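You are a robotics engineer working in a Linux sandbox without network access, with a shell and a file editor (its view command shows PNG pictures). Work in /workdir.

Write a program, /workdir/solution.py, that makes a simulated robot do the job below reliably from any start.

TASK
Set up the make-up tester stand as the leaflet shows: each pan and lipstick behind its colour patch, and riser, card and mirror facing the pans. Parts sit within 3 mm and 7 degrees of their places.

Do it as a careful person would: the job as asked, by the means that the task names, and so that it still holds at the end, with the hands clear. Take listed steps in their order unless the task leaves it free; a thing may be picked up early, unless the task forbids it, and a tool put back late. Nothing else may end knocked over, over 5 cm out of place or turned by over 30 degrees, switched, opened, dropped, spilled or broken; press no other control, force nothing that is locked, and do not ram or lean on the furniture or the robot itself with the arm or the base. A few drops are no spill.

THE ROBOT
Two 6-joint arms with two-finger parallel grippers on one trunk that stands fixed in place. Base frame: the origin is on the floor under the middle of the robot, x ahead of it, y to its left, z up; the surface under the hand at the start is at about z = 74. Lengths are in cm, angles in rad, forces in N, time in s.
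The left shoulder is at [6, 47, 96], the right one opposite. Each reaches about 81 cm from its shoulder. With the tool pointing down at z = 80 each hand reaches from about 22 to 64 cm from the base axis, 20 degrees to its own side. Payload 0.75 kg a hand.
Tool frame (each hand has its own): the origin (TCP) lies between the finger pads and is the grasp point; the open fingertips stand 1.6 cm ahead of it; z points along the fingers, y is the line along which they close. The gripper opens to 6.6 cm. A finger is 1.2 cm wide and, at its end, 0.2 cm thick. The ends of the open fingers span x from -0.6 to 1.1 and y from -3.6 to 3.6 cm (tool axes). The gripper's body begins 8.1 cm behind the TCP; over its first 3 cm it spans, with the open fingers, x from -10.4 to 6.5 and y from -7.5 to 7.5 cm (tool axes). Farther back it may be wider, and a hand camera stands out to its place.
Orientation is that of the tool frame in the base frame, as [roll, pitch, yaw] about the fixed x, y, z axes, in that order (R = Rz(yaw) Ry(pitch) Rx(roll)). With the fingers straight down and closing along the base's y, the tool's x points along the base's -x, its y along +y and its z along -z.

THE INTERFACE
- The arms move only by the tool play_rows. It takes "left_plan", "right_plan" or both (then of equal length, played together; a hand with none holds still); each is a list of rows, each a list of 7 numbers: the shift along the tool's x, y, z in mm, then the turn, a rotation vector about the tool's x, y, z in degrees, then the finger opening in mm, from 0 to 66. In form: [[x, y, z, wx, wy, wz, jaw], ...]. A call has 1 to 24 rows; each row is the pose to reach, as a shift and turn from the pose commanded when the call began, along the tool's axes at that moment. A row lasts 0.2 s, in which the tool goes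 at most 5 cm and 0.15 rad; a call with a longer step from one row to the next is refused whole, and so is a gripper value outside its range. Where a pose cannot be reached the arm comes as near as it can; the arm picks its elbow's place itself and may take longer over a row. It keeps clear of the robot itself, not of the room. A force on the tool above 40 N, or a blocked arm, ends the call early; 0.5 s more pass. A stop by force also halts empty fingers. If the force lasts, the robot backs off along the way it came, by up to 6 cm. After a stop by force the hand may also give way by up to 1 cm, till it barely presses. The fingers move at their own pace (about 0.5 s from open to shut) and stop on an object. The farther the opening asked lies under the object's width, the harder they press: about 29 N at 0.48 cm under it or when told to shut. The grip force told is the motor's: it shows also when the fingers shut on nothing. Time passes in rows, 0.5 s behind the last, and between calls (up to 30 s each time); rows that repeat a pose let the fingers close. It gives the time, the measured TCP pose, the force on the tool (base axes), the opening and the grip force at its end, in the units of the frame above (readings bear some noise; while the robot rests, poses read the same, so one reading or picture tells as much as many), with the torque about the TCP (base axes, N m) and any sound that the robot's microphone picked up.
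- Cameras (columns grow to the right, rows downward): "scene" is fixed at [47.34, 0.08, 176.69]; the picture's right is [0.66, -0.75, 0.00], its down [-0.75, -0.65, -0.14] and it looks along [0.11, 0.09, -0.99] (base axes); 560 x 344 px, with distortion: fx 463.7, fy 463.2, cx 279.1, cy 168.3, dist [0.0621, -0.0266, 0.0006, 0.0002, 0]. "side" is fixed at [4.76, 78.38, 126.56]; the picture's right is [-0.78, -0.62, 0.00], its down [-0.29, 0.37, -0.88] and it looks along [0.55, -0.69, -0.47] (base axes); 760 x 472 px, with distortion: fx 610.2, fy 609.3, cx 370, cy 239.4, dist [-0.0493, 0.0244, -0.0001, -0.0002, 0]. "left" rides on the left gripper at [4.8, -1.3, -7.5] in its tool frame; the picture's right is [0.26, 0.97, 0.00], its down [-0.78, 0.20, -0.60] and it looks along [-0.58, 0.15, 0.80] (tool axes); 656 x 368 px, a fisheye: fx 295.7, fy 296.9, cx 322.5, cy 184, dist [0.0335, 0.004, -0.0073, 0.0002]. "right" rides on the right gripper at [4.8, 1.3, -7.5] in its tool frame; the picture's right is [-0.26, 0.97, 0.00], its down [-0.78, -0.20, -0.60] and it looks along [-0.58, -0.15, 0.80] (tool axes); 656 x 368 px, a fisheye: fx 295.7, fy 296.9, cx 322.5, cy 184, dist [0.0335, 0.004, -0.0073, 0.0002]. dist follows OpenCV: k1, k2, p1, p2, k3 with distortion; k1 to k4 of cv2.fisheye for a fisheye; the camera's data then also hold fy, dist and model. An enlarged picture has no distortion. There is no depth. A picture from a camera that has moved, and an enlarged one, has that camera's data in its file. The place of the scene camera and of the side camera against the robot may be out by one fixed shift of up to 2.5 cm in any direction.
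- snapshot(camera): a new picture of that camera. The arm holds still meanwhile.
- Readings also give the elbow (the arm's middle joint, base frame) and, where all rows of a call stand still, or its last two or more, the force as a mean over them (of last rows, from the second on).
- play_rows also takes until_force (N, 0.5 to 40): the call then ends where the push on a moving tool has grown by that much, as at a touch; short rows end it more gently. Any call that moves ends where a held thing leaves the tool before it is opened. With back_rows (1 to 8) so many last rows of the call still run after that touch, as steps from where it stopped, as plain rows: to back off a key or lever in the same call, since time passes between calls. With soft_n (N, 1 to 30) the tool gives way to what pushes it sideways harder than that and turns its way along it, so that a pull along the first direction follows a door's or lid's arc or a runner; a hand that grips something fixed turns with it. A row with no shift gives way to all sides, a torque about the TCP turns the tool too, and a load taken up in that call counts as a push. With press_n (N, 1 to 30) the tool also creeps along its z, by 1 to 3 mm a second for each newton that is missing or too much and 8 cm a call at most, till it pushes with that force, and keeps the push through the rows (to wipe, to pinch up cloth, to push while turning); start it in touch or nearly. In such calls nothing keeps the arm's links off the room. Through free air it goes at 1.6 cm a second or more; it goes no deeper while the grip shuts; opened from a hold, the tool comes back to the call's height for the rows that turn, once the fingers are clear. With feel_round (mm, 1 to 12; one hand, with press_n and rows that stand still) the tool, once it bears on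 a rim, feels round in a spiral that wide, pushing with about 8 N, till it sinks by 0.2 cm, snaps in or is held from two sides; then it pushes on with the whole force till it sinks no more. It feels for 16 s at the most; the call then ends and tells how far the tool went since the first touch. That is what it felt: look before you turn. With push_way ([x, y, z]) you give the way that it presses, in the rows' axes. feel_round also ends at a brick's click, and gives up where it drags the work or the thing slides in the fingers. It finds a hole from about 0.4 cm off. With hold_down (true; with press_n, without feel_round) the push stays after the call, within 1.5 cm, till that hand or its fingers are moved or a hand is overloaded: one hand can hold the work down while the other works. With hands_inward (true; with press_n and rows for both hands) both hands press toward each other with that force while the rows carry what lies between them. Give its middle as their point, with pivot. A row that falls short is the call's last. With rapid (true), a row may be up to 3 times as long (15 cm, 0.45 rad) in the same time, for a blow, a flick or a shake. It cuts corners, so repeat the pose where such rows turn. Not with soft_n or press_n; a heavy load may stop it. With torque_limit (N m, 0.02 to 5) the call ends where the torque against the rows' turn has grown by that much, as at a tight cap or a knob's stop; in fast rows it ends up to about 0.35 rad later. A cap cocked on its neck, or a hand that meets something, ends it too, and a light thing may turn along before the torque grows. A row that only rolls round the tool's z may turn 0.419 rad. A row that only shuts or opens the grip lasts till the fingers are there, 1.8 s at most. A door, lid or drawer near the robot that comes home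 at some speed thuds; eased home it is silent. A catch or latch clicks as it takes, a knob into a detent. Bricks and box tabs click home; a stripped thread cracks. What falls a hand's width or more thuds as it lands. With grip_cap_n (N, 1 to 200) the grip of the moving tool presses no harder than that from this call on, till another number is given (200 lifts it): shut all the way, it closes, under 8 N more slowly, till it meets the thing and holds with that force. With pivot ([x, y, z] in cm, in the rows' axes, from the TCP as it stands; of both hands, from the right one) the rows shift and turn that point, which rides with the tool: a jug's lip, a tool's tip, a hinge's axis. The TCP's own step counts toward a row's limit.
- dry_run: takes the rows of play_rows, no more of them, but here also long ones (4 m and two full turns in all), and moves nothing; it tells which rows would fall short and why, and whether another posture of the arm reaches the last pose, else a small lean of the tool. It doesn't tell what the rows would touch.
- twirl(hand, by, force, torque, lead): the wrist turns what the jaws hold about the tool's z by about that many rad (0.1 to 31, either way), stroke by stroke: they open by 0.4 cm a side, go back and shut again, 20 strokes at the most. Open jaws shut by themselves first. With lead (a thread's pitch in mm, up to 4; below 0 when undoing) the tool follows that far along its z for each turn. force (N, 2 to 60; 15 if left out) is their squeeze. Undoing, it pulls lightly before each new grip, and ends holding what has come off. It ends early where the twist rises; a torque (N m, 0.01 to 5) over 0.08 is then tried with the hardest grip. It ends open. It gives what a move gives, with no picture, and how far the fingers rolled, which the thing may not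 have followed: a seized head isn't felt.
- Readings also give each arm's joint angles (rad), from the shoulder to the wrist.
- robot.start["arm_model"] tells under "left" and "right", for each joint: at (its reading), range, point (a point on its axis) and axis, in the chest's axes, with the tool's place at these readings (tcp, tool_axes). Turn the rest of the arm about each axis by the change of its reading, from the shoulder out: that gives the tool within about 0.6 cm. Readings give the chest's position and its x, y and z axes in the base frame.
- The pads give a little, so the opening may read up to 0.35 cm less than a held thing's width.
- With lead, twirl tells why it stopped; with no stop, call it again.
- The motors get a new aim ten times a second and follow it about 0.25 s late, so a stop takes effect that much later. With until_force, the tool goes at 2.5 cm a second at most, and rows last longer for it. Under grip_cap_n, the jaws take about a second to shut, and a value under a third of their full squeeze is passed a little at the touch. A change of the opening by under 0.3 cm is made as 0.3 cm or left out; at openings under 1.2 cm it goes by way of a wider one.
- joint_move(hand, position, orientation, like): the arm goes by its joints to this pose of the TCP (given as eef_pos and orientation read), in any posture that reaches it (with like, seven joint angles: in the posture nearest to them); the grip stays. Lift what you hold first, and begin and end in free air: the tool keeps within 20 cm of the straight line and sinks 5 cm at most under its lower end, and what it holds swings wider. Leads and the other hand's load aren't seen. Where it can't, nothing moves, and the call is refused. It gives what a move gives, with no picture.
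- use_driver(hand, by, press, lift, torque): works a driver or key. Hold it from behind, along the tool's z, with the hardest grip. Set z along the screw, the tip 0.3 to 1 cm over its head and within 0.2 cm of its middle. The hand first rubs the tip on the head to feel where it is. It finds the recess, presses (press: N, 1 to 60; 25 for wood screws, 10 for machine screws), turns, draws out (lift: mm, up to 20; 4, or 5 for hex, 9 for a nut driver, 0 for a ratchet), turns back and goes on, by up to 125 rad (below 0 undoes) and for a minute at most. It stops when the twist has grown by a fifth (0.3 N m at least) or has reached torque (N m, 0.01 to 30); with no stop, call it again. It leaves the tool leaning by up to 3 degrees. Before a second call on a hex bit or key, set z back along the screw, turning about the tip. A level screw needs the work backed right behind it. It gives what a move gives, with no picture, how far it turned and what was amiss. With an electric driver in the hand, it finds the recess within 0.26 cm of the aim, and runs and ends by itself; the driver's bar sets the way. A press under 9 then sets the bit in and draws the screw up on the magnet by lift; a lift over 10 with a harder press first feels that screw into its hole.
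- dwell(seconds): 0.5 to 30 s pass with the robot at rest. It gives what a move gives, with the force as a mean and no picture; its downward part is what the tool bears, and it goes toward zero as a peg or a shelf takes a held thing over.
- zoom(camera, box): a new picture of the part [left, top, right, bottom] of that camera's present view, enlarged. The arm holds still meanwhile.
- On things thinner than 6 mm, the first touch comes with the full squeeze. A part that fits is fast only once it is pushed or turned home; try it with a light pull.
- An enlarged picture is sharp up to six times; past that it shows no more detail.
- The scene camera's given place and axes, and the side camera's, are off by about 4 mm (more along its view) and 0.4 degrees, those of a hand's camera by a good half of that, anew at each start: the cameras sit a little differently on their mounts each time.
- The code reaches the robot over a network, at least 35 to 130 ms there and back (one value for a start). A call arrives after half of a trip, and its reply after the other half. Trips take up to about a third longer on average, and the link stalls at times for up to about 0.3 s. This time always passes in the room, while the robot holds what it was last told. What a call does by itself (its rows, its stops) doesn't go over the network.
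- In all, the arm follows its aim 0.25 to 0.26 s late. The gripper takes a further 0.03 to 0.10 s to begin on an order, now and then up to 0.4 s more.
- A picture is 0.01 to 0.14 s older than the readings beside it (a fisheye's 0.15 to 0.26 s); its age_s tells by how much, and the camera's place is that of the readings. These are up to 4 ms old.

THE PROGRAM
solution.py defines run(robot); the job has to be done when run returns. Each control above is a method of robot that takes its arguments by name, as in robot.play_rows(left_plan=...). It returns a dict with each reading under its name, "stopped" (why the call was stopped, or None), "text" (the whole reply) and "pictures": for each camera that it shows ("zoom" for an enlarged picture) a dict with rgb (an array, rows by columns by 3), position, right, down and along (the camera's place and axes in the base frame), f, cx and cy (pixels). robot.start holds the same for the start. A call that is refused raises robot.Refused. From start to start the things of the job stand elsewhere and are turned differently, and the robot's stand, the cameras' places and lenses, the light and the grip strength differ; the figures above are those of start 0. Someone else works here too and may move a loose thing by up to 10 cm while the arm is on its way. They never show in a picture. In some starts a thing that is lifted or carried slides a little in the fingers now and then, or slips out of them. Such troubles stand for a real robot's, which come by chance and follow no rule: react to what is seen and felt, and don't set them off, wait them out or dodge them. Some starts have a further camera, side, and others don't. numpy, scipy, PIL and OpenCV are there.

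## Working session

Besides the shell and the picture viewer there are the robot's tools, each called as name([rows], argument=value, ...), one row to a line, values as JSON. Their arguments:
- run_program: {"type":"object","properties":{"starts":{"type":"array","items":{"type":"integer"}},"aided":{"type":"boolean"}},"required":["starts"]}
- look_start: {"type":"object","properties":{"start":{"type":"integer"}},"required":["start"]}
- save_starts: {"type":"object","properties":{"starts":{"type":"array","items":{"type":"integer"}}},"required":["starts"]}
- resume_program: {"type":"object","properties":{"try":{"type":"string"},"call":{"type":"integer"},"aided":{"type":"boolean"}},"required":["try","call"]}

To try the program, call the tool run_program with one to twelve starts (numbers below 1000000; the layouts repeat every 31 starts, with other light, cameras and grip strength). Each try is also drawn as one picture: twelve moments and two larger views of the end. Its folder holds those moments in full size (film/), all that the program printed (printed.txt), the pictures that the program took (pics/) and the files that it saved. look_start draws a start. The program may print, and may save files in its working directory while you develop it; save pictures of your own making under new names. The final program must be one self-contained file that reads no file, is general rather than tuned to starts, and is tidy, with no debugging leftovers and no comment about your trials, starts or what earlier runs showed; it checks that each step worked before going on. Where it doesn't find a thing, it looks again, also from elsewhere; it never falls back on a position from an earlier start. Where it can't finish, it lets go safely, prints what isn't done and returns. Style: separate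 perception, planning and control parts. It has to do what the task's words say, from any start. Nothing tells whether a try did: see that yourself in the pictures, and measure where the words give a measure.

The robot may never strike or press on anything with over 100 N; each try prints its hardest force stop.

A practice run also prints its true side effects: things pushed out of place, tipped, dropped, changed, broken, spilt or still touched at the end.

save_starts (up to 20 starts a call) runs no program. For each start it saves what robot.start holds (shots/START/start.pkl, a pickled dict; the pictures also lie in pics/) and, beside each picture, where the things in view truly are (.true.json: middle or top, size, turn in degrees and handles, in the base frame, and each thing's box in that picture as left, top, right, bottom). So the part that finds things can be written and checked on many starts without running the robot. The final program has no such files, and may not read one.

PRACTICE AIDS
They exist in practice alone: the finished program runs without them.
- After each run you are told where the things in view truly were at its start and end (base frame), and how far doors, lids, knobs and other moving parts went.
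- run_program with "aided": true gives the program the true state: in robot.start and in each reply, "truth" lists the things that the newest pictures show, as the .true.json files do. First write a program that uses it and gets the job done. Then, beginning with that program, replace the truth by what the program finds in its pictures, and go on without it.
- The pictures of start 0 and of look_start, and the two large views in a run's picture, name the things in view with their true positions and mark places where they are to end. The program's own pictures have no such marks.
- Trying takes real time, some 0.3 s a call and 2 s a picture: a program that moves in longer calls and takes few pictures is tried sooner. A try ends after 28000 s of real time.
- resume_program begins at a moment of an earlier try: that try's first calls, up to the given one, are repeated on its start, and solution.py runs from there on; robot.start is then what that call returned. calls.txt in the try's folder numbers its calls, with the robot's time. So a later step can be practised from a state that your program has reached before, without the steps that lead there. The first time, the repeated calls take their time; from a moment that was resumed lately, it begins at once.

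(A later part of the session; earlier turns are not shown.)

```bash
cd /workdir && cat src/p70_job.py
```

```text
# ---------------------------------------------------------------------------
# Control: the job
# ---------------------------------------------------------------------------

# Places on the table to look at, each with the slant of the look.
LOOKOUTS = [(51, 36, 35), (48, -8, 36), (58, -14, 40), (40, 14, 40), (56, -22, 42), (42, 36, 35), (40, -6, 35),
            (60, 38, 35), (62, -4, 30), (50, -18, 20), (48, 44, 20), (52, 2, 20), (36, 28, 20), (64, -22, 25)]
ABOVE_MOUTH, ENTERED = 0.35, 0.29
ATTEMPTS, JAMS, ROUNDS = 10, 3, 3


class Job:
    def __init__(self, robot):
        self.robot, self.scene = robot, Scene()
        self.arms = [Arm(robot, name) for name in ('left', 'right')]

    @property
    def middle(self):
        """The base's place or, till that is known, the middle of the work area."""
        return (*WORK_AREA.mean(0)[:2], TABLE_Z) if self.scene.base.pose is None else self.scene.base.place

    def other(self, arm):
        return self.arms[arm is self.arms[0]]

    def nearest(self, part):
        return sorted(self.arms, key=lambda arm: length(part.place - arm.chain.shoulder))

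    def arm_bodies(self, loaded=True):
        return [body for arm in self.arms for body in arm.bodies(loaded)]

    def obstacles(self, arm):
        return Obstacles(room_bodies(self.scene) + self.other(arm).bodies())

    def travel(self, arm, tool):
        goal = np.clip(arm.calibration.solve(tool), *arm.chain.limits.T)
        arm.sweep(route(arm, goal, self.obstacles(arm)))

    def park(self, arm, part=None, pose=None):
        """Takes the arm aside, to where its camera can watch the base or a part at pose; a wide one, from the front."""
        tool = fronting(arm, pose, self.obstacles(arm)) if part in (self.scene.card, self.scene.riser) else None
        if tool is None:
            tool = watching(arm, (31, -40 * arm.chain.side, 108),
                            np.add(pose[:3, 3] if part else self.middle, (0, 0, 4)))
        if length(six_of(inverse(arm.pose) @ tool) * (1, 1, 1, 40, 40, 40)) > 4:
            self.travel(arm, tool)
        if part:
            arm.clear_view()

    def visit(self, arm, place, distance, slant):
        """Takes the arm to where its camera looks down at a place on the table, with the other arm out of the way."""
        self.park(self.other(arm))
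        self.travel(arm, viewing(arm, (*place[:2], TABLE_Z), distance, slant))
        arm.clear_view()

    def take_in(self, view, arm, searches):
        """Brings all that is known up to date with a view; gives the fit of each thing that was expected in it."""
        fits = align(view, arm, self.scene, self.other(arm).bodies(), searches)
        review(view, self.scene, fits, riders_of(arm))
        search_all(view, self.scene, riders_of(arm))
        return fits

    def look(self, arm, points=None, searches=NEAR):
        view = arm.view(points)
        return view, self.take_in(view, arm, searches)

    def look_at(self, arm, place, slant):
        """Goes to see a place on the table from some way off."""
        self.visit(arm, place, 36, slant)
        view, fits = self.look(arm, searches=FAR)
        for part in self.scene.parts:
            if part in self.scene.standing() and (part.root not in fits or fits[part.root].good):
                check_front([view], self.scene, part, self.arm_bodies())

    def look_on_base(self, arm, points=None):
        """A view that is calibrated on the base, as a list; it is empty if the base does not show."""
        known = self.scene.base.pose
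        for again in (True, False):
            view, fits = self.look(arm, points, NEAR if points is None else FARTHEST)
            if locked(fits, self.scene):
                return [view]
            if again and not anchor(view if points is None else arm.view(), arm, self.scene):
                arm.calibration.distrust()
            if self.scene.base.pose is not known:
                raise Trouble('the base has been moved')
        return []

    def look_twice(self, arm, part):
        """Views of a part on or over the base: from the hand that is at it and, enlarged, from the other one."""
        heights = (-3, 12 if part is self.scene.card else 7)
        around = np.array(list(itertools.product((-7, 7), (-7, 7), heights))) + part.place
        return self.look_on_base(arm) + self.look_on_base(self.other(arm), around)

    def look_at_load(self, arm, seat=None):
        """Finds the part in the arm's fingers; over the base, with the other hand's camera too."""
        part, over_base = arm.load, seat and seat.host and seat.host.root is self.scene.base
        views = self.look_twice(arm, part) if over_base else [self.look(arm)[0]]
        if not views:
            self.park(arm)
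            self.find_base(self.other(arm))
            raise Trouble('the base did not show')
        held = centred(part.pose, arm.pose, arm.grasp)
        part.put(held, arm)
        fit = fit_part(views, part, play_in_fingers(part), [*self.scene.bodies(), *arm.bodies(loaded=False)])
        if fit.share > 0.3:
            part.put(fit.pose, arm)
        if over_base:
            part.front_evidence = 0.0
            check_front(views, self.scene, part, self.arm_bodies(loaded=False))
        if length(vector_of(inverse(held) @ part.pose)) > 2:
            arm.grasp = Hold.of(arm).grasp
            raise Trouble(f'the {part.name} is held back to front')

    def survey(self):
        """Finds the base, calibrates both arms on it and finds all other things."""
        scene = self.scene
        for arm in self.arms:
            arm.sweep([arm.chain.solve(shifted(20, -58 * arm.chain.side, 102) @ turned('y', 180))])
        plain = self.robot.start['pictures']['scene']
        box = box_around(plain, carry(inverse(camera_pose(plain)), np.clip(WORK_AREA, (36, -10, 0), (74, 44, 200))))
        view = View(self.robot.zoom(camera='scene', box=box)['pictures']['zoom'])
        play = moved_spread(spread(z=1.5, rx=0.3, ry=0.3), inverse(view.pose) @ shifted(*WORK_AREA.mean(0)))
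        for thing in (scene.base, scene.leaflet):
            if fit := search(view, scene, thing, camera_spread=play if thing is scene.base else None):
                scene.settle(thing, fit.pose)
        for arm in self.arms:
            self.find_base(arm)
        self.find_missing()

    def find_base(self, arm):
        """Goes to see the whole base, from several places if need be, and calibrates the arm on it."""
        for slant in (22, 10, 35) if arm.name == 'left' else (48, 55, 42):
            self.travel(arm, viewing(arm, self.middle, 34, slant))
            view = arm.view()
            if anchor(view, arm, self.scene):
                self.take_in(view, arm, NEAR)
                self.park(arm)
                return
        raise Trouble('the base was not found')

    def find_missing(self):
        """Looks at one place of the table after the other till all things are found, first where some were lost."""
        scene = self.scene
        near = [(*thing.place[:2], slant) for slant in (35, 20) for thing in scene.missing if thing.place is not None]
        for x, y, slant in near + LOOKOUTS:
            if all(thing.sought for thing in scene.missing):
                return
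            self.look_at(self.arms[int(y < 5)], (x, y), slant)
        for thing in scene.missing:
            thing.sought = True
            for part in scene.load(thing):
                part.lose()

    def find_front(self, part):
        """Looks at a part with a print from several places till it is clear which way it faces."""
        for slant, arm in zip((42, 42, 30, 52), self.nearest(part) * 2):
            if part.shape.marks and part.pose is not None and part.front_evidence < 0.3:
                self.look_at(arm, part.place, slant)

    def locate(self, arm, part, doubt):
        """Looks at a part that the arm is about to take."""
        holder, known = part.parent if part.parent in self.arms else None, part.pose
        loose = part if part.root is self.scene.base else part.root
        loose.doubt = max(loose.doubt, doubt)
        view, fits = self.look(arm)
        others = [*self.scene.bodies([part]), *arm.bodies()]
        if holder:
            fits[part] = fit_part([view], part, spread(doubt, doubt, doubt, 1.5, 1.5, 1.5),
                                  [*others, *holder.bodies(loaded=False)])
        elif part.parent is None and part.pose is not None and part in fits \
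                and fits[part].share < 0.7 and part.period == 90:
            fits[part] = fit_part([view], part, level_spread(part.pose, 0.15, 9), others, enough=0.7)
        if part not in fits or not fits[part].good or part.pose is None:
            if holder is None and part.pose is not None:
                loose.lose()
                search_all(view, self.scene, riders_of(arm))
            raise Trouble(f'the {part.name} is not where it was')
        if holder is None and length(vector_of(inverse(known) @ part.pose)) > 0.25:
            raise Trouble(f'the {part.name} is not turned as it was')

    def take(self, arm, part, grasp):
        """Goes to the part and shuts the fingers on it."""
        part.failed.add((arm, grasp))
        arm.jaw = min(grasp.opening + 1, WIDEST)
        for _ in range(3):
            self.travel(arm, part.pose @ grasp.entry @ shifted(z=-STANDOFF))
            self.locate(arm, part, 0.6)
            if length((inverse(arm.pose) @ part.pose @ grasp.entry)[:2, 3]) < 0.7:
                break
        try:
            arm.jaw = grasp.opening
            arm.home_in(part.pose @ grasp.entry @ shifted(z=-1.3 - 1.2 * bool(grasp.lean)), 0.3, 2)
            self.locate(arm, part, 0.3)
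            arm.home_in(part.pose @ grasp.entry, 0.13, trust=0.8)
            pose = part.pose @ grasp.tipping
            if grasp.lean:
                arm.straight(pose @ grasp.pose, 0.6, 0.8)
            arm.set_jaw(0)
            if arm.width < 0.1 and part.stand and part.parent:  # they shut just short of a thin part
                print('   deeper')  # dev
                pose = shifted(*0.6 * arm.pose[:3, 2]) @ pose
                arm.set_jaw(grasp.opening)
                arm.straight(arm.pose @ shifted(z=0.6))
                arm.set_jaw(0)
            if not grasp.fits(arm.width):
                print('   width', arm.width, grasp.width)  # dev
                raise Trouble(f'the fingers missed the {part.name}')
        except Trouble:
            arm.let_go(grasp.opening)
            if part.strayed and part.parent is None:
                part.lose()
            raise
        part.failed.remove((arm, grasp))
        part.put(centred(pose, arm.pose, grasp), arm)
        arm.load, arm.grasp = part, grasp

    def pick(self, part, stop):
        self.park(self.other(stop.arm))
        part.offset = stop.seat.offset
        self.take(stop.arm, part, stop.grasp)
        stop.arm.straight(Seat(None, part.pose, stop.seat.depth).raised(stop.seat.depth + HOVER) @ inverse(part.offset))

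    def hand_over(self, part, meeting):
        giver, taker = meeting.give.arm, meeting.take.arm
        self.park(taker)
        self.travel(giver, meeting.pose @ inverse(part.offset))
        if part is self.scene.card:
            self.park(taker, part, part.pose)
            self.locate(taker, part, 0.8)
        else:
            self.look_at_load(giver)
        part.offset = part.offset @ meeting.turn
        self.take(taker, part, meeting.take.grasp)
        giver.let_go(giver.grasp.width + 2, STANDOFF + 2)
        self.park(giver)

    def line_up(self, arm, part, seat):
        """Brings the held part just over the seat, in steps from above so that the joints keep their way."""
        for _ in range(3):
            for height in (1.1, 0.7, ABOVE_MOUTH)[not seat.depth:]:
                arm.straight(seat.raised(seat.depth + height) @ inverse(part.offset))
            if not seat.depth:
                return
            self.look_at_load(arm, seat)
            miss = inverse(seat.pose) @ part.pose
            print('   miss', miss[:3, 3].round(2), np.degrees(vector_of(miss)).round(1))  # dev
            if length(miss[:2, 3]) < 0.16 and length(vector_of(miss)) < 0.035:
                return
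            arm.straight(seat.raised(seat.depth + 1.5) @ inverse(part.offset))

    def press(self, arm, part, seat, poses):
        """Leads the held part through these poses; gives how far it then is beside the seat and above it."""
        arm.glide([pose @ inverse(part.offset) for pose in poses], 0.3, trust=0)
        miss = (inverse(seat.pose) @ part.pose if seat.depth else part.pose - seat.pose)[:3, 3]
        print('   sunk', (inverse(seat.pose) @ poses[-1])[:3, 3].round(2), miss.round(2), np.degrees(vector_of(inverse(seat.pose) @ part.pose)).round(1))  # dev
        return miss[:2], miss[2]

    def enter(self, arm, part, seat, via):
        """Lowers the part by way of via into the seat's mouth; where it bears on the rim, slides it about lightly."""
        aside, entered = np.zeros(2), seat.raised(max(seat.depth - 0.55, -0.12))
        place, height = self.press(arm, part, seat, [*via, entered])
        toward = unit(carry(inverse(seat.pose), arm.chain.shoulder)[:2])
        for wanted in ([0.05 * toward, *(circle(0.2, 5) @ [toward, toward[::-1] * (-1, 1)])] if seat.depth else ()):
            if height < seat.depth - ENTERED:
                break
            aside = aside + wanted - place
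            aside = wanted + (aside - wanted) / max(length(aside - wanted) / 0.3, 1)
            place, height = self.press(arm, part, seat, [entered @ shifted(*aside)])
        return place, height

    def insert(self, part, stop):
        """Lines the held part up with its seat and lowers it there. Tells whether it went in."""
        arm, seat = stop.arm, stop.seat
        mouth, via = corner_first(stop) if part is self.scene.card else (seat, [])
        self.line_up(arm, part, mouth)
        place, height = self.enter(arm, part, mouth, [mouth.raised(seat.depth + 0.1)])
        if via and height < seat.depth - ENTERED:
            place, height = self.enter(arm, part, seat, [pose @ shifted(y=0.6 * place[1]) for pose in via])
        if seat.depth > 0.6 and height < seat.depth - ENTERED:
            place, height = self.press(arm, part, seat, [seat.raised(-0.15) @ shifted(*0.6 * place)])
        sunk = height < np.clip(0.45 * seat.depth, 0.25, 0.5) + seat.slant / 40
        return sunk and (not (part.stand and seat.depth) or self.is_in(arm, part, seat))

    def set_down(self, part, stop):
        """Brings the held part to the seat and lets go of it there."""
        arm, seat = stop.arm, stop.seat
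        self.park(self.other(arm))
        self.travel(arm, seat.raised(seat.depth + HOVER) @ inverse(part.offset))
        if seat.depth and (part.stand or part is self.scene.riser):
            self.park(self.other(arm), part, seat.pose)
        self.look_at_load(arm, seat)
        slide = part.offset @ stop.grasp.pose
        if length(vector_of(slide)) > 0.15 or length(carry(slide, FINGERTIP) - FINGERTIP) > 0.6:
            raise Trouble(f'the {part.name} has slid in the fingers')
        try:
            for _ in range(4):
                if self.insert(part, stop):
                    break
                arm.straight(shifted(z=seat.depth + 1.5 - (part.pose - seat.pose)[2, 3]) @ arm.pose)
                self.look_at_load(arm, seat)
            else:
                part.failed.add((arm, arm.grasp))
                part.jams += 1
                if seat.host is self.scene.riser:
                    check_seat(self.look_twice(arm, seat.host), self.scene, seat.host, self.arm_bodies())
                raise Trouble(f'the {part.name} did not go in')
        except Trouble:
            if arm.load and part.pose[2, 3] < seat.pose[2, 3] + seat.depth + HOVER:
                arm.straight(shifted(z=seat.depth + HOVER) @ arm.pose)
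            raise
        upright = min(part.turns, key=lambda turn: length(vector_of(inverse(part.home.pose @ turn) @ seat.pose)))
        part.seated = part.home.turned(upright) if seat.host is part.home.host else None
        part.put(seat.pose, seat.host)
        arm.let_go(stop.opening)
        if stop.grasp.righting is not None:
            part.lose()
        if part.done:
            check_seat(self.look_twice(arm, part), self.scene, part, self.arm_bodies())

    def is_in(self, arm, part, seat):
        """Looks whether the held part is in its hole."""
        self.look_at_load(arm, seat)
        miss = inverse(seat.pose) @ part.pose
        print('   seen', miss[:3, 3].round(2), np.degrees(vector_of(miss)).round(1))  # dev
        return miss[2, 3] < 0.5 * seat.depth and lean_of(miss) < 5

    def inspect(self):
        """Looks at the whole stand with both hands and checks every part on it."""
        base, views = self.scene.base, []
        for arm, slant in zip(self.arms, (25, 48)):
            self.visit(arm, base.place, 32, slant)
            views += self.look_on_base(arm, carry(base.pose, base.shape.points + (0, 0, 3)))
            self.park(arm)
        for part in self.scene.parts:
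            check_seat(views, self.scene, part, [])

    def shed(self, arm):
        """Puts what the arm holds back into its stand or, failing that, down on the table."""
        part = arm.load
        with self.attempt():
            if part and (stop := return_leg(self.scene, arm)):
                self.set_down(part, stop)
        if arm.load is None:
            return
        tool = shedding(self.scene, arm)
        if tool is not None:
            self.park(self.other(arm))
            self.travel(arm, shifted(z=HOVER) @ tool)
            arm.straight(tool, trust=0)
        part.lose()
        arm.let_go(arm.grasp.width + RELEASE_ROOM)

    def empty_hands(self, keep=None):
        for arm in self.arms:
            if arm.load not in (None, keep):
                self.shed(arm)

    def next_leg(self, part):
        """What to move next for the sake of a part, which may be a neighbour in its way, and the steps of that."""
        steps = plan(self.scene, part, self.arms)
        print(part.name, 'cost', steps and [(s.arm.name, round(180 - lean_of(s.grasp.pose)), s.grasp.lean, s.grasp.width) for s in steps[:2]], steps and len(steps))  # dev
        if steps:
            return part, steps
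        if part.parent not in self.arms:
            neighbour, steps = clearing_leg(self.scene, part, self.arms)
            if steps:
                return neighbour, steps
            self.look_at(self.nearest(part)[0], part.place, 35)
        elif not part.failed:
            if part.stand and (steps := relay_leg(self.scene, part, self.arms)):
                return part, steps
            self.shed(part.parent)
        part.failed.clear()
        raise Trouble(f'no way was found for the {part.name}')

    def advance(self, part):
        """Takes a part to its place, or a stage nearer to it."""
        self.empty_hands(keep=part)
        self.find_missing()
        if part.parent not in self.arms and part.pose is not None:
            self.find_front(part)
        if part.pose is None or part.home.host.pose is None:
            raise Trouble(f'the {part.name} or its place was not found')
        moved, steps = self.next_leg(part)
        if isinstance(steps[0], Stop):
            self.pick(moved, steps[0])
        for meeting in steps[2:]:
            self.hand_over(moved, meeting)
        if isinstance(steps[1], Stop):
            self.set_down(moved, steps[1])

    def install(self, part):
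        """Tries several times to get a part to its place."""
        part.root.sought = False
        for _ in range(ATTEMPTS):
            if part.done or part.jams >= JAMS or part.home.host in self.scene.parts and not part.home.host.done:
                return
            with self.attempt():
                self.advance(part)

    @contextlib.contextmanager
    def attempt(self):
        """Reports a step that does not work out, whatever the reason, and goes on after it."""
        try:
            yield
        except Exception as trouble:
            print(f'Trouble: {trouble}.')

    def complete(self, parts):
        """Installs the parts in turn and inspects the stand; then again, while any of them is not in place."""
        for _ in range(ROUNDS):
            with self.attempt():
                if not all(arm.anchored for arm in self.arms):
                    self.survey()
                for part in parts:
                    self.install(part)
                self.empty_hands()
                self.inspect()
                if all(part.done for part in parts):
                    return

    def assemble(self):
        """Goes through the leaflet. The pans are seen to first, since the riser then hems them in."""
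        self.complete(self.scene.pans)
        self.complete(self.scene.parts)
        for arm in self.arms:
            with self.attempt():
                self.shed(arm)
                self.park(arm)


def centred(pose, tool, grasp):
    """Where a part at pose comes to lie when the fingers shut on it: their faces bring its own in line."""
    held = inverse(tool) @ pose
    meant = inverse(grasp.pose)
    point = carry(grasp.pose, FINGERTIP)
    error = vector_of(held[:3, :3] @ meant[:3, :3].T) * (0, 1, 0)
    rotation = rotation_of(error) @ meant[:3, :3]
    return tool @ rigid(rotation, carry(held, point) * (1, 0, 1) - rotation @ point)


def run(robot):
    job = Job(robot)
    job.assemble()
    undone = [part.name for part in job.scene.parts if not part.done]
    print(f"Not in place: {', '.join(undone)}." if undone else 'All parts are in place.')
```

```bash
cd /workdir && cat src/p38_look.py
```

```text
# ---------------------------------------------------------------------------
# Perception: keeping track of things and of the hands
# ---------------------------------------------------------------------------

def mount_from_fingers(picture, told_tool, opening):
    """The pose of a hand's camera in the axes of its fingers, from their outline in its picture."""
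    view = View(picture)
    view.pose = inverse(told_tool) @ view.pose
    fit_shapes([view], [Fit(finger_shape(opening), np.eye(4))], camera_spread=spread(0.2, 0.2, 0.3, 0.2, 0.2, 0.2),
               searches=(16, 10, 6, 3, 3))
    return view.pose


def riders_of(arm):
    """The arm's hand and load in the axes of its camera."""
    to_camera = inverse(arm.pose @ arm.mount)
    return [(shape, to_camera @ pose) for shape, pose in arm.bodies()]


def camera_play(arm):
    return moved_spread(arm.calibration.spread(), inverse(arm.mount))


def in_sight(view, thing):
    points = carry(inverse(view.pose) @ thing.pose, thing.shape.fillers)
    return (view.shows(view.lens(points)) & (points[:, 2] > 1)).any()


def anchor(view, arm, scene):
    """Finds the base in the arm's view and calibrates the arm on it; a calibrated arm tells if the base was moved."""
    base = scene.base
    fit = search(view, scene, base, riders_of(arm), camera_play(arm))
    if fit is None:
        return False
    if base.pose is None \
            or arm.anchored and length(six_of(inverse(base.pose) @ fit.pose) * (1, 1, 1, 20, 20, 20)) > 3.5:
        scene.settle(base, fit.pose)
    elif arm.anchored:
        arm.calibration.distrust()
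    elif abs(wrapped(yaw_of(fit.pose) - yaw_of(base.pose))) > 90:
        base.put(base.pose @ turned('z', 180))
    arm.anchored = True
    arm.calibration.learn_pose(base.pose @ inverse(fit.pose) @ view.pose @ inverse(arm.mount))
    view.pose = arm.pose @ arm.mount
    return True


def locked(fits, scene):
    """Whether the base, with all that sits in it, shows where the fits have it."""
    return scene.base in fits and pooled([fit for thing, fit in fits.items() if thing.root is scene.base]).share > 0.48


def adrift(fits, scene):
    """Whether much of the base should show, and does not."""
    return scene.base in fits and fits[scene.base].seen > 150 and not locked(fits, scene)


def align(view, arm, scene, others=(), searches=NEAR):
    """Brings the arm's calibration and all standing things in its view up to date; gives the fit of each."""
    def fitted(widths, latitude):
        view.pose, fits = arm.pose @ arm.mount, {}
        for thing in scene.standing():
            if any(in_sight(view, one) for one in (thing, *scene.load(thing))):
                fits[thing] = Fit(thing.shape, thing.expected, thing.spread, fits.get(thing.parent))
        steps, covariance = fit_shapes([view], list(fits.values()), [TABLE, *others], riders_of(arm),
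                                       latitude * camera_play(arm), widths)
        return fits, view.pose, latitude * steps, latitude ** 2 * covariance

    result = fitted(searches, 1)
    if adrift(result[0], scene) and locked((wider := fitted(FARTHEST, 2))[0], scene):
        result = wider
    fits, found, steps, covariance = result
    if any(fit.good for fit in fits.values()) and not adrift(fits, scene):
        arm.calibration.learn(steps, covariance, found @ inverse(arm.mount))
    view.pose = arm.pose @ arm.mount
    for thing, fit in fits.items():
        if thing is not scene.base and any(fits[one].good for one in (thing, *scene.load(thing)) if one in fits):
            correction = thing.parent.pose @ inverse(fit.carrier.pose) if thing.parent else view.pose @ inverse(found)
            pose = correction @ fit.pose
            thing.put(pose if thing.parent or thing.perched else levelled(pose, fit.pose), thing.parent)
            thing.doubt = min(thing.doubt, 0.3)
    return fits


def review(view, scene, fits, riders):
    """Gives up the loose things that the view does not bear out, and seeks anew those whose load it does not show."""
    for thing, fit in fits.items():
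        if thing in scene.standing() and thing.parent is None and thing is not scene.base \
                and view.resolves(fit.pose[:3, 3], thing.shape.radius):
            load = [fits[one] for one in scene.load(thing) if one in fits]
            whole, far = pooled([fit, *load]), length(fit.pose[:3, 3] - view.pose[:3, 3]) > 20
            hiding = [*scene.bodies([thing]), *((rider, view.pose @ pose) for rider, pose in riders)]
            if fit.in_view and (fit.convincing or whole.convincing):
                thing.credit += thing.credit < 3
            elif fit.in_view and max(fit.share, whole.share) < (0.45 if thing.credit else 0.7):
                thing.credit -= 1
            absent = fit.in_view and (fit.gone and not whole.good or miscoloured(view, thing, fit.pose, hiding, far))
            if absent or thing.credit < 0 \
                    or any(fits[one].slid for one in scene.parts if one.root is thing and one in fits):
                thing.lose()
            elif load and pooled(load).in_view and pooled(load).gone and (again := search(view, scene, thing, riders)):
                scene.settle(thing, again.pose)


def check_front(views, scene, part, others):
    """Gathers evidence on which way a part faces that looks alike from both sides but for its print.

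    Of a riser that has toppled, it matters instead which way its holes face.
    """
    if not part.shape.marks or part.done:
        return
    match, axis = (hole_match, 'y') if part is scene.riser and lean_of(part.pose) > 45 else (print_match, 'z')
    around, flip = [*scene.bodies([part]), *others], turned_about(part.shape.middle, axis, 180)
    for view in views:
        part.front_evidence += (match(view, part.shape, part.pose, around)
                                - match(view, part.shape, part.pose @ flip, around))
    if part.front_evidence < -0.2:
        part.offset, part.front_evidence = part.offset @ flip, -part.front_evidence


def fit_part(views, part, play, others, enough=0.42):
    """Finds a part that may be off by play, given in its own axes, in views whose poses are known.

    Where not enough of its outline shows there, it is sought farther off.
    """
    def fitted(pose, columns, start=0):
        fit = Fit(part.shape, pose, columns)
        fit_shapes(views, [fit], [TABLE, *others], searches=searches, start=start)
        return fit

    def tried(columns):
        for start in (0, *np.kron(np.eye(columns.shape[1]), [[3.5], [-3.5]])):
            yield (fit := fitted(part.pose, columns, start))
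            if fit.share > max(enough, 0.85 - 0.5 * fit.fill):
                return

    searches = (40, 22, 12, 6, 3, 3) if part.shape.radius > LONG else (22, 12, 6, 3, 3)
    fits = list(tried(play))
    if all(fit.share < 0.42 or fit.slid for fit in fits):
        farther = [*tried(3 * play), *(fitted(part.pose @ step, 3 * play) for step in mix_ups(part.shape))]
        fits += [fit for fit in farther if fit.convincing]
    fit = max(fits, key=lambda one: merit(one) + 0.1 * (one is fits[0]))
    if fit.good:
        part.put(fit.pose, part.parent)
    return fit


def check_seat(views, scene, part, others):
    """Judges from these views whether a part that was let go at its place sits there; if not, it counts as not done."""
    if not (part.done and views):
        return
    part.doubt, others = 0.1, [*scene.bodies([part]), *others]
    seated = Fit(part.shape, part.expected, part.spread)
    fit_shapes(views, [seated], [TABLE, *others], searches=(6, 4, 3))
    part.put(seated.pose, part.parent)
    free = fit_part(views, part, spread(0.15, 0.15, 0.2, 3, 3, 3 * (part.period > 45)), others)
    miss = inverse(part.seated.pose) @ free.pose
    print('   left', part.name, miss[:3, 3].round(2), np.degrees(vector_of(miss)).round(1), f'{free.share:.2f} {free.fill:.2f} / {seated.share:.2f} {seated.fill:.2f}')  # dev
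    astray = length(miss[:2, 3]) > 0.45 or miss[2, 3] > 0.35 or length(vector_of(miss)) > math.radians(7)
    if seated.gone and seated.fill < 0.18 and seated.in_view and not free.good:
        part.lose()
    elif astray and free.convincing and free.share * free.seen > 0.9 * seated.share * seated.seen:
        part.seated = None
    elif astray:
        part.put(seated.pose, part.parent)


def play_in_fingers(part):
    """How far a held part may have slid since it was last seen, in its own axes."""
    return moved_spread(spread(0.2, 0.04, 0.2, 0.7, 3, 0.7), inverse(part.offset) @ shifted(*FINGERTIP))
```

```bash
cd /workdir && cat tmp/y6.py; echo ------; cat tmp/y7.py; echo -----; cat tmp/perch.py; echo ----; cat tmp/perch.json; cat tmp/ed.py
```

```text
from y4 import *
from y5 import hyp,VAR
import multiprocessing as mp,glob
def start(d):
    run=int(d.split('/')[-1][:3]); st=int(d.split('start')[-1]); L=load(d+'/looks.pkl'); looks={r['n']:r for r in L if 'cam' in r}; out=[]
    names=[p.name for p in Scene().pans]
    for k,name in enumerate(names):
        recs=[r for r in L if r.get('part')==name and len(r['ns'])==2]
        recs=[r for r in recs if not any(looks[n]['load'] for n in r['ns']) and r['ns'][1]-r['ns'][0]==1]
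        if not recs: continue
        r=recs[-1]; lk=looks[r['ns'][0]]; vs=[]
        for n in r['ns']: v=rawview(run,st,n); v.pose=looks[n]['cam']; vs.append(v)
        sc=Scene(); sc.settle(sc.base,pickle.load(open(sorted(glob.glob(d+'/job*.pkl'),key=lambda f:int(f.split('job')[-1][:-4]))[k],'rb')).scene.base.pose)
        for t in sc.things:
            if t.parent is not None: t.parent=t.offset=None
        for p in sc.pans[:k+1]: p.put(p.home.pose,sc.base); p.seated=p.home
        part=sc.pans[k]; o=lk['riders']
        others=[*sc.bodies([part]),(FOREARM,o[0]),(palm_shape(-1 if lk['arm']=='left' else 1),o[1]),(finger_shape(round(lk['width'],1)),o[2])]
        part.seated=part.home.turned(min(part.turns,key=lambda T:length(vector_of(inverse(part.home.pose@T)@r['before'])))); part.put(part.seated.pose,sc.base)
        seated=Fit(part.shape,part.expected,part.spread); fit_shapes(vs,[seated],[TABLE,*others],searches=(6,4,3))
        H=hyp(vs,part,others,*VAR['a']); out.append((round(max(h.share for h in H)-seated.share,2),round(seated.share,2),seated.seen,run,st,name,r['ns']))
    return out
if __name__=='__main__':
    with mp.Pool(2) as P: R=sum(P.map(start,sorted(glob.glob('/workdir/runs/035_*')+glob.glob('/workdir/runs/039_*')+glob.glob('/workdir/runs/042_*'))),[])
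    R.sort(reverse=True); print(len(R),np.percentile([r[0] for r in R],[50,90,99]))
    for r in R[:10]: print(r)
------
import sys; sys.path.insert(0,'/workdir/tmp')
from off import *
extra=float(sys.argv[1]) if len(sys.argv)>1 else 0
for st in (146,166):
    job=jobat(45,st,9999); sc=freshscene(45,st,9999); arms=job.arms
    for k,part in enumerate(sc.pans):
        for q in sc.pans[k:]:
            q.put(standing(40+5*sc.pans.index(q),50,0)); q.seated=None
        for q in sc.pans[:k]: q.put(q.home.pose,sc.base); q.seated=q.home
    res=[]
    for k,part in enumerate(sc.pans):
        for q in sc.pans[k:]: q.put(standing(30+5*sc.pans.index(q),50,0)); q.seated=None
        for q in sc.pans[:k]: q.put(q.home.pose,sc.base); q.seated=q.home
        if extra: part.grasps=part.grasps+low_grasps(extra,2.67,range(-25,41,5),15,cost=4)
        row=[]
        for yaw in (0,90,180,270):
            T=turned('z',yaw); part.put(part.home.pose@T@shifted(0.25)@turned_about((-1.335,0,0),'y',-10.8),sc.base)
            t=time.time(); s=plan(sc,part,arms); row.append('none' if not s else f"{'home' if s[1].seat.host else 'table'}:{carry(s[0].grasp.pose,FINGERTIP)[2]:.1f}:{s[0].cost:.1f}:{time.time()-t:.0f}s")
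        print(st,part.name,row,flush=True)
-----
import sys; sys.path.insert(0,'/workdir/tmp')
from dev import *
import traceback,json
def run(robot):
    out=sys.stdout; sys.stdout=open('log.txt','w',buffering=1); t0=time.time()
    st=int(os.getcwd().split('start')[-1]); cfg=json.load(open('/workdir/tmp/perch.json')); recover=st in cfg['recover']
    robot=Spy(robot); hook(robot); rng=np.random.default_rng(st); oldi=sol.Job.insert; oldc=sol.check_seat
    job=sol.Job(robot); names=[p.name for p in job.scene.pans]
    todo={names[i]:(int(rng.integers(4))*90,float(rng.uniform(0.2,0.4))) for i in rng.permutation(8)[:4 if recover else 7]}
    def insert(job,part,stop):
        if part.name not in todo: return oldi(job,part,stop)
        yaw,d=todo.pop(part.name); arm,seat,base=stop.arm,stop.seat,job.scene.base.pose
        job.line_up(arm,part,seat)
        goal=base@shifted(*carry(turned('z',yaw),(d,0,0)))@inverse(base)@seat.pose
        for h in (1.3,0.9,0.55): job.press(arm,part,seat,[goal@shifted(z=h)])
        print('PERCHED',part.name,yaw,round(d,2)); return True
    def check(views,scene,part,others):
        if not (part.done and views): return
        keep=part.seated,part.parent,part.offset
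        dump('checks.pkl',dict(part=part.name,ns=[v.n for v in views],cams=[v.pose for v in views],seat=part.seated.pose,pose=part.pose,base=scene.base.pose,placed={p.name:p.pose for p in scene.standing()},others=[p for s,p in others],widths=[a.width for a in job.arms]))
        oldc(views,scene,part,others)
        if not part.done:
            print('FLAGGED',part.name)
            if not recover: part.seated,part.parent,part.offset=keep
    sol.Job.insert=insert; sol.check_seat=check
    try: job.complete(job.scene.pans)
    except Exception: traceback.print_exc(file=sys.stdout)
    print('undone',[p.name for p in job.scene.pans if not p.done])
    sys.stdout.close(); sys.stdout=out
    L=open('log.txt').read().splitlines()
    print(f'{robot.n} calls {time.time()-t0:.0f}s',' | '.join([l.strip()[:60].replace(' pan','') for l in L if l.startswith(('Trouble','PERCHED','FLAGGED'))][:30]+L[-1:]))
----
{"recover":[144,145,146]}
def sub(f,a,b,n=1):
    f=f if '/' in f else __import__('glob').glob(f'/workdir/src/{f}*.py')[0]
    s=open(f).read(); assert s.count(a)>=1,(f,a); open(f,'w').write(s.replace(a,b) if n==0 else s.replace(a,b,n))
```

```bash
cd /workdir && cat src/p25_things.py
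```

```text
# ---------------------------------------------------------------------------
# The scene: its things, their seats and the ways to grasp them
# ---------------------------------------------------------------------------

SMALL = 5.0  # the radius of the largest thing that may be mistaken for a piece of another
LONG = 7.5  # beyond this radius, a thing still fits its sides when it has slid along them
UPRIGHT = np.eye(4)


def clash(*bodies):
    return gap_between(*bodies) < -0.4


class Thing:
    """Something in the room. It lies at offset from its parent: another thing, an arm, or None for the world.

    credit counts the views that bore it out there since it was found, less those that did not.
    One that is perched has dropped onto other things, and may lie askew. Its sisters differ from it only in colour.
    """
    done = strayed = dropped = perched = False
    stand, seats, fallen, sisters = None, (), (), ()

    def __init__(self, name, shape, period=360, parent=None, offset=None):
        self.name, self.shape, self.period = name, shape, period
        self.parent, self.offset = parent, offset
        self.doubt, self.play, self.yaws = 0.1, 2, np.arange(0, period, 15 if shape.radius < SMALL else 7.5)
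        self.credit, self.sought, self.front_evidence, self.lost_at = 0, False, 0.0, None

    @property
    def pose(self):
        if self.parent is None:
            return self.offset
        return None if self.parent.pose is None else self.parent.pose @ self.offset

    def put(self, pose, parent=None):
        self.parent, self.offset = parent, pose if parent is None else inverse(parent.pose) @ pose
        self.perched &= parent is None

    def lose(self):
        self.dropped |= self.parent is not None
        self.strayed |= self.credit > 0 or self.dropped
        self.lost_at, self.parent, self.offset, self.sought = self.place, None, None, False

    @property
    def place(self):
        """Where it is, or was last known to be."""
        return self.root.lost_at if self.pose is None else self.pose[:3, 3]

    @property
    def expected(self):
        """The pose from which a fit starts."""
        return self.pose

    @property
    def root(self):
        """The thing that stands on the table and bears this one."""
        return self.parent.root if isinstance(self.parent, Thing) else self

    @property
    def spread(self):
        """How far it may lie on its parent from where it is known, in its own axes. In a hole it may lean by play."""
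        turn = math.degrees(self.doubt / max(self.shape.radius, 3))
        if self.perched:
            return askew_spread(self.shape, self.doubt, turn + 1)
        if self.parent is None:
            return level_spread(self.pose, self.doubt, turn)
        return spread(self.doubt, self.doubt, 0.07, self.play, 1.5, max(turn, 1.5) * (self.period > 45))

    @property
    def rests(self):
        """Each attitude in which it may be on the table, with the yaws to try; one that was lost may have fallen."""
        attitudes = self.fallen if self.stand else [UPRIGHT, *self.fallen * self.strayed]
        return [(attitude, self.yaws if attitude is UPRIGHT else np.arange(0, 360, 8)) for attitude in attitudes]

    @property
    def turns(self):
        """The turns after which it looks the same."""
        return [turned('z', yaw) for yaw in range(0, 360, self.period)]


@dataclass(eq=False)
class Seat:
    """A place for a part: a pose in the axes of host, or of the world if that is None, sunk in by depth.

    slant tells by how many degrees the part is meant to lean there, within the play of its hole.
    """
    host: Thing
    offset: np.ndarray
    depth: float = 0.0
    slant: float = 0.0

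    @property
    def pose(self):
        return self.offset if self.host is None else self.host.pose @ self.offset

    def turned(self, turn):
        return Seat(self.host, self.offset @ turn, self.depth)

    def slanted(self, degrees):
        return Seat(self.host, self.offset @ turned('x', degrees), self.depth, abs(degrees))

    def raised(self, height):
        """The part's pose when drawn up by height: along its own axis out of a hole, straight up off a top."""
        return self.pose @ shifted(z=height) if self.depth else shifted(z=height) @ self.pose


@dataclass(eq=False)
class Grasp:
    """A pose of the tool in a part's axes, and the part's width there.

    A part beyond an upright grasp is approached with a lean (degrees about its x) and tipped toward the robot.
    With a grasp that has a righting, the part cannot be stood up: it is let go in that attitude and tips onto its foot.
    """
    pose: np.ndarray
    width: float
    cost: float
    lean: float = 0.0
    righting: np.ndarray = None

    @property
    def opening(self):
        """How wide the fingers are on their way in."""
        return min(self.width + 2 + 4.4 * abs(math.sin(math.radians(self.lean))), WIDEST)

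    def fits(self, opening):
        """Whether shut fingers that read this opening have the part between them; their pads give a little."""
        return max(0.9 * self.width - 0.27, 0.08) < opening < 1.1 * self.width + 0.06

    def entry(self):
        """The tool's pose in the axes of the part before that is tipped."""
        return turned_about(carry(self.pose, FINGERTIP), 'x', self.lean) @ self.pose

    def tipping(self):
        return turned_about((0, -2 * np.sign(self.lean), -0.6), 'x', 0.62 * self.lean)


def grasp_at(tip, heading, tilt, width, cost):
    """The fingertips at tip, closing across heading and pointing along it by tilt from straight down."""
    pose = shifted(*tip) @ turned('z', heading) @ turned('y', 180 - tilt) @ shifted(*-FINGERTIP)
    return Grasp(pose, width, cost)


def low_grasps(height, width, tilts, best_tilt, headings=(0,), cost=0.0):
    """Grasps on a part's upright axis with the fingers' lowest corner at height."""
    return [grasp_at((0, 0, height + 0.5 * abs(math.sin(math.radians(tilt)))), heading, tilt, width,
                     cost + abs(tilt - best_tilt) / 40 + 0.5 * (tilt < 0)) for heading in headings for tilt in tilts]


def riser_grasps():
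    """By its front and back, high up and toward an end where it is cramped; if toppled, by its top and bottom."""
    cramped = [replace(grasp, pose=shifted(x=x) @ grasp.pose, cost=grasp.cost + 3 + abs(x) / 4)
               for x in (-4, 0, 4) for grasp in low_grasps(1.8, 3.4, range(-30, 31, 10), 0, (0, 180))]
    toppled = [replace(grasp, pose=inverse(shifted(y=-1.39 * side) @ lying(1.7, 90 * side)) @ grasp.pose,
                       righting=turned_about((0, 1.7 * side, 0), 'x', -36 * side))
               for side in (-1, 1) for grasp in low_grasps(1.8, 2.78, range(-30, 31, 10), 0, (0, 180))]
    return low_grasps(1.0, 3.4, range(-45, 46, 5), 10, (0, 180)) + cramped + toppled


def lipstick_grasps():
    """By the flats of its case or, where there is no room for that, from any side by its round collar."""
    return (low_grasps(2.3, 1.86, (*range(-40, 61, 5), 70, 80, 90), 25)
            + low_grasps(4.7, 1.47, range(0, 71, 10), 25, range(0, 90, 15), 4))


def card_grasps():
    upright = [grasp_at((x, 0, z), heading, tilt, 0.3, abs(x) / 12 + (11.5 - z) / 10 + abs(tilt) / 120)
               for x in (-4.5, -2.5, 0, 2.5, 4.5) for z in (11.5, 9.0)
               for heading in (0, 180) for tilt in range(-90, 91, 15)]
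    return upright + [Grasp(grasp.pose, grasp.width, grasp.cost + 0.5 + abs(lean) / 15, lean)
                      for grasp in upright if carry(grasp.pose, FINGERTIP)[2] > 11 and grasp.pose[2, 2] < -0.6
                      for lean in range(-42, 43, 7) if lean]


def shaft_grasps(width, heights, headings, tilts):
    """Across a thin shaft, with the fingertips past its axis or, where it lies on the table, just down to that."""
    return [grasp_at(carry(turned('z', heading), (past * np.sign(tilt), 0, z)), heading, tilt, width,
                     abs(tilt - 43) / 60 + abs(z - 5) / 5 + (past == 0))
            for z in heights for heading in headings for tilt in tilts for past in (0.35, 0)[:1 + (abs(tilt) >= 60)]]


def mirror_grasps():
    on_stem = shaft_grasps(0.8, (4, 5, 6), (0, 90, 180, 270), (-75, -60, -45, *range(35, 90, 7)))
    on_disc = [grasp_at(carry(turned('z', heading) @ turned('y', -tilt), (0, 0, 0.8)) + (0, 0, 9.9), heading, tilt,
                        0.65, 0.5 + abs(tilt) / 120) for heading in (0, 180) for tilt in range(-90, 91, 15)]
    return on_stem + on_disc


def brush_grasps(width):
    return shaft_grasps(width, (4, 5, 6, 7.3), (0,), (-60, -45, *range(30, 80, 6)))


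def lying(height, lean=90):
    """The attitude of a part that has fallen on its back."""
    return shifted(z=height) @ turned('x', -lean)


class Part(Thing):
    """A thing that belongs at the seat home. One that cannot stand alone waits at the seat stand.

    fallen lists the attitudes in which it may end up on the table when it is dropped.
    """

    def __init__(self, name, shape, period, grasps, home, stand=None, fallen=()):
        super().__init__(name, shape, period, *((stand.host, stand.offset) if stand else ()))
        self.grasps, self.home, self.stand, self.fallen = grasps, home, stand, fallen
        self.seats = [seat for seat in (home, stand) if seat]
        self.slants, self.failed, self.jams, self.seated = (0,), set(), 0, None

    def lose(self):
        super().lose()
        self.seated = None

    @property
    def done(self):
        return self.seated is not None and self.parent is self.home.host

    @property
    def expected(self):
        return rigid(self.pose[:3, :3], self.seated.pose[:3, 3]) if self.done else self.pose

    @property
    def seat(self):
        """Where it rests now."""
        depth = max([seat.depth for seat in self.seats if seat.host is self.parent], default=0)
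        return Seat(self.parent, self.offset, depth)


class Scene:
    """All things of the job, with the parts in the leaflet's order."""

    def __init__(self):
        base, leaflet = Thing('base', base_shape()), Thing('leaflet', leaflet_shape())
        holder, foot = Thing('holder', holder_shape()), Thing('foot', foot_shape())
        pans = [Part(f'{colour} pan', pan_shape(colour), 90, low_grasps(0.62, 2.67, range(-25, 41, 5), 15),
                     Seat(base, shifted(x, y, PLATE_TOP - 0.5), 0.5))
                for y, colours in PAN_ROWS for x, colour in reversed(list(zip(COLUMNS, colours)))]
        riser = Part('riser', riser_shape(), 360, riser_grasps(), Seat(base, shifted(*RISER_AT, PLATE_TOP), 0.8),
                     fallen=[lying(1.7), lying(1.7, -90)])
        card = Part('card', card_shape(), 360, card_grasps(), Seat(base, shifted(*SLOT_AT, 1.75), 1.25),
                    Seat(foot, shifted(0, 0, 0.6), 1.8))
        lipsticks = [Part(f'{colour} lipstick', lipstick_shape(colour), 90, lipstick_grasps(),
                          Seat(riser, shifted(x - RISER_AT[0], 0, 1.38), 1.4), fallen=[lying(0.93)])
                     for x, colour in reversed(list(zip(COLUMNS, LIPSTICK_ROW)))]
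        mirror = Part('mirror', mirror_shape(), 360, mirror_grasps(), Seat(base, shifted(*SOCKET_AT, 1.8), 1.77),
                      Seat(holder, shifted(4.7, 0, 0.4), 2.6), [lying(0.4), UPRIGHT])
        brushes = [Part('big brush', big_brush_shape(), 18, brush_grasps(1.2),
                        Seat(base, shifted(*BIG_TUBE_AT, PLATE_TOP), 2.6),
                        Seat(holder, shifted(-5.5, 0, 0.4), 2.6), [lying(0.6, 86.7), UPRIGHT]),
                   Part('slim brush', slim_brush_shape(), 18, brush_grasps(0.76),
                        Seat(base, shifted(*SMALL_TUBE_AT, PLATE_TOP), 2.6),
                        Seat(holder, shifted(-1.0, 0, 0.4), 2.6), [lying(0.38), UPRIGHT])]
        for family in (pans, lipsticks):
            for part in family:
                part.sisters = [other for other in family if other is not part]
        base.doubt, leaflet.yaws, card.play, card.slants = 0, np.arange(-105, -74, 5), 4, range(-9, 10, 3)
        self.base, self.leaflet, self.riser, self.card, self.trodden = base, leaflet, riser, card, {}
        self.pans, self.parts = pans, [*pans, riser, card, *lipsticks, mirror, *brushes]
        self.things = [base, leaflet, holder, foot, *self.parts]

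    @property
    def missing(self):
        return [thing for thing in self.things if thing.parent is None and thing.pose is None]

    def settle(self, thing, pose, perched=False):
        """Notes that a thing stands on the table at pose: there is table under it, and no small thing in its way."""
        for other in self.standing([thing]):
            if other.parent is None and other.shape.radius < SMALL \
                    and clash(thing.shape, pose, other.shape, other.pose):
                other.lose()
        thing.put(pose)
        thing.perched = perched
        thing.doubt = 0.6 * (thing is not self.base)
        thing.credit = math.inf if thing in (self.base, self.leaflet) else 0
        for one in (thing, *self.load(thing)):
            one.front_evidence = 0.0
        self.trodden[thing] = carry(pose, thing.shape.solids[0].points)[:, :2]

    def load(self, thing):
        """All things that sit in this one."""
        return [one for child in self.things if child.parent is thing for one in (child, *self.load(child))]

    def assembly(self, thing):
        """The shape of a thing together with all that sits in it."""
        solids, marks = list(thing.shape.solids), list(thing.shape.marks)
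        for child in self.things:
            if child.parent is thing:
                inner = self.assembly(child)
                solids += [solid.moved(child.offset) for solid in inner.solids]
                marks += [mark.moved(child.offset) for mark in inner.marks]
        return thing.shape if len(solids) == len(thing.shape.solids) else Shape(solids, marks)

    def standing(self, without=()):
        """The things whose place is known and that no hand holds."""
        return [thing for thing in self.things
                if thing not in without and thing.pose is not None and thing.root.parent is None]

    def bodies(self, without=()):
        return [(thing.shape, thing.pose) for thing in self.standing(without)]
```

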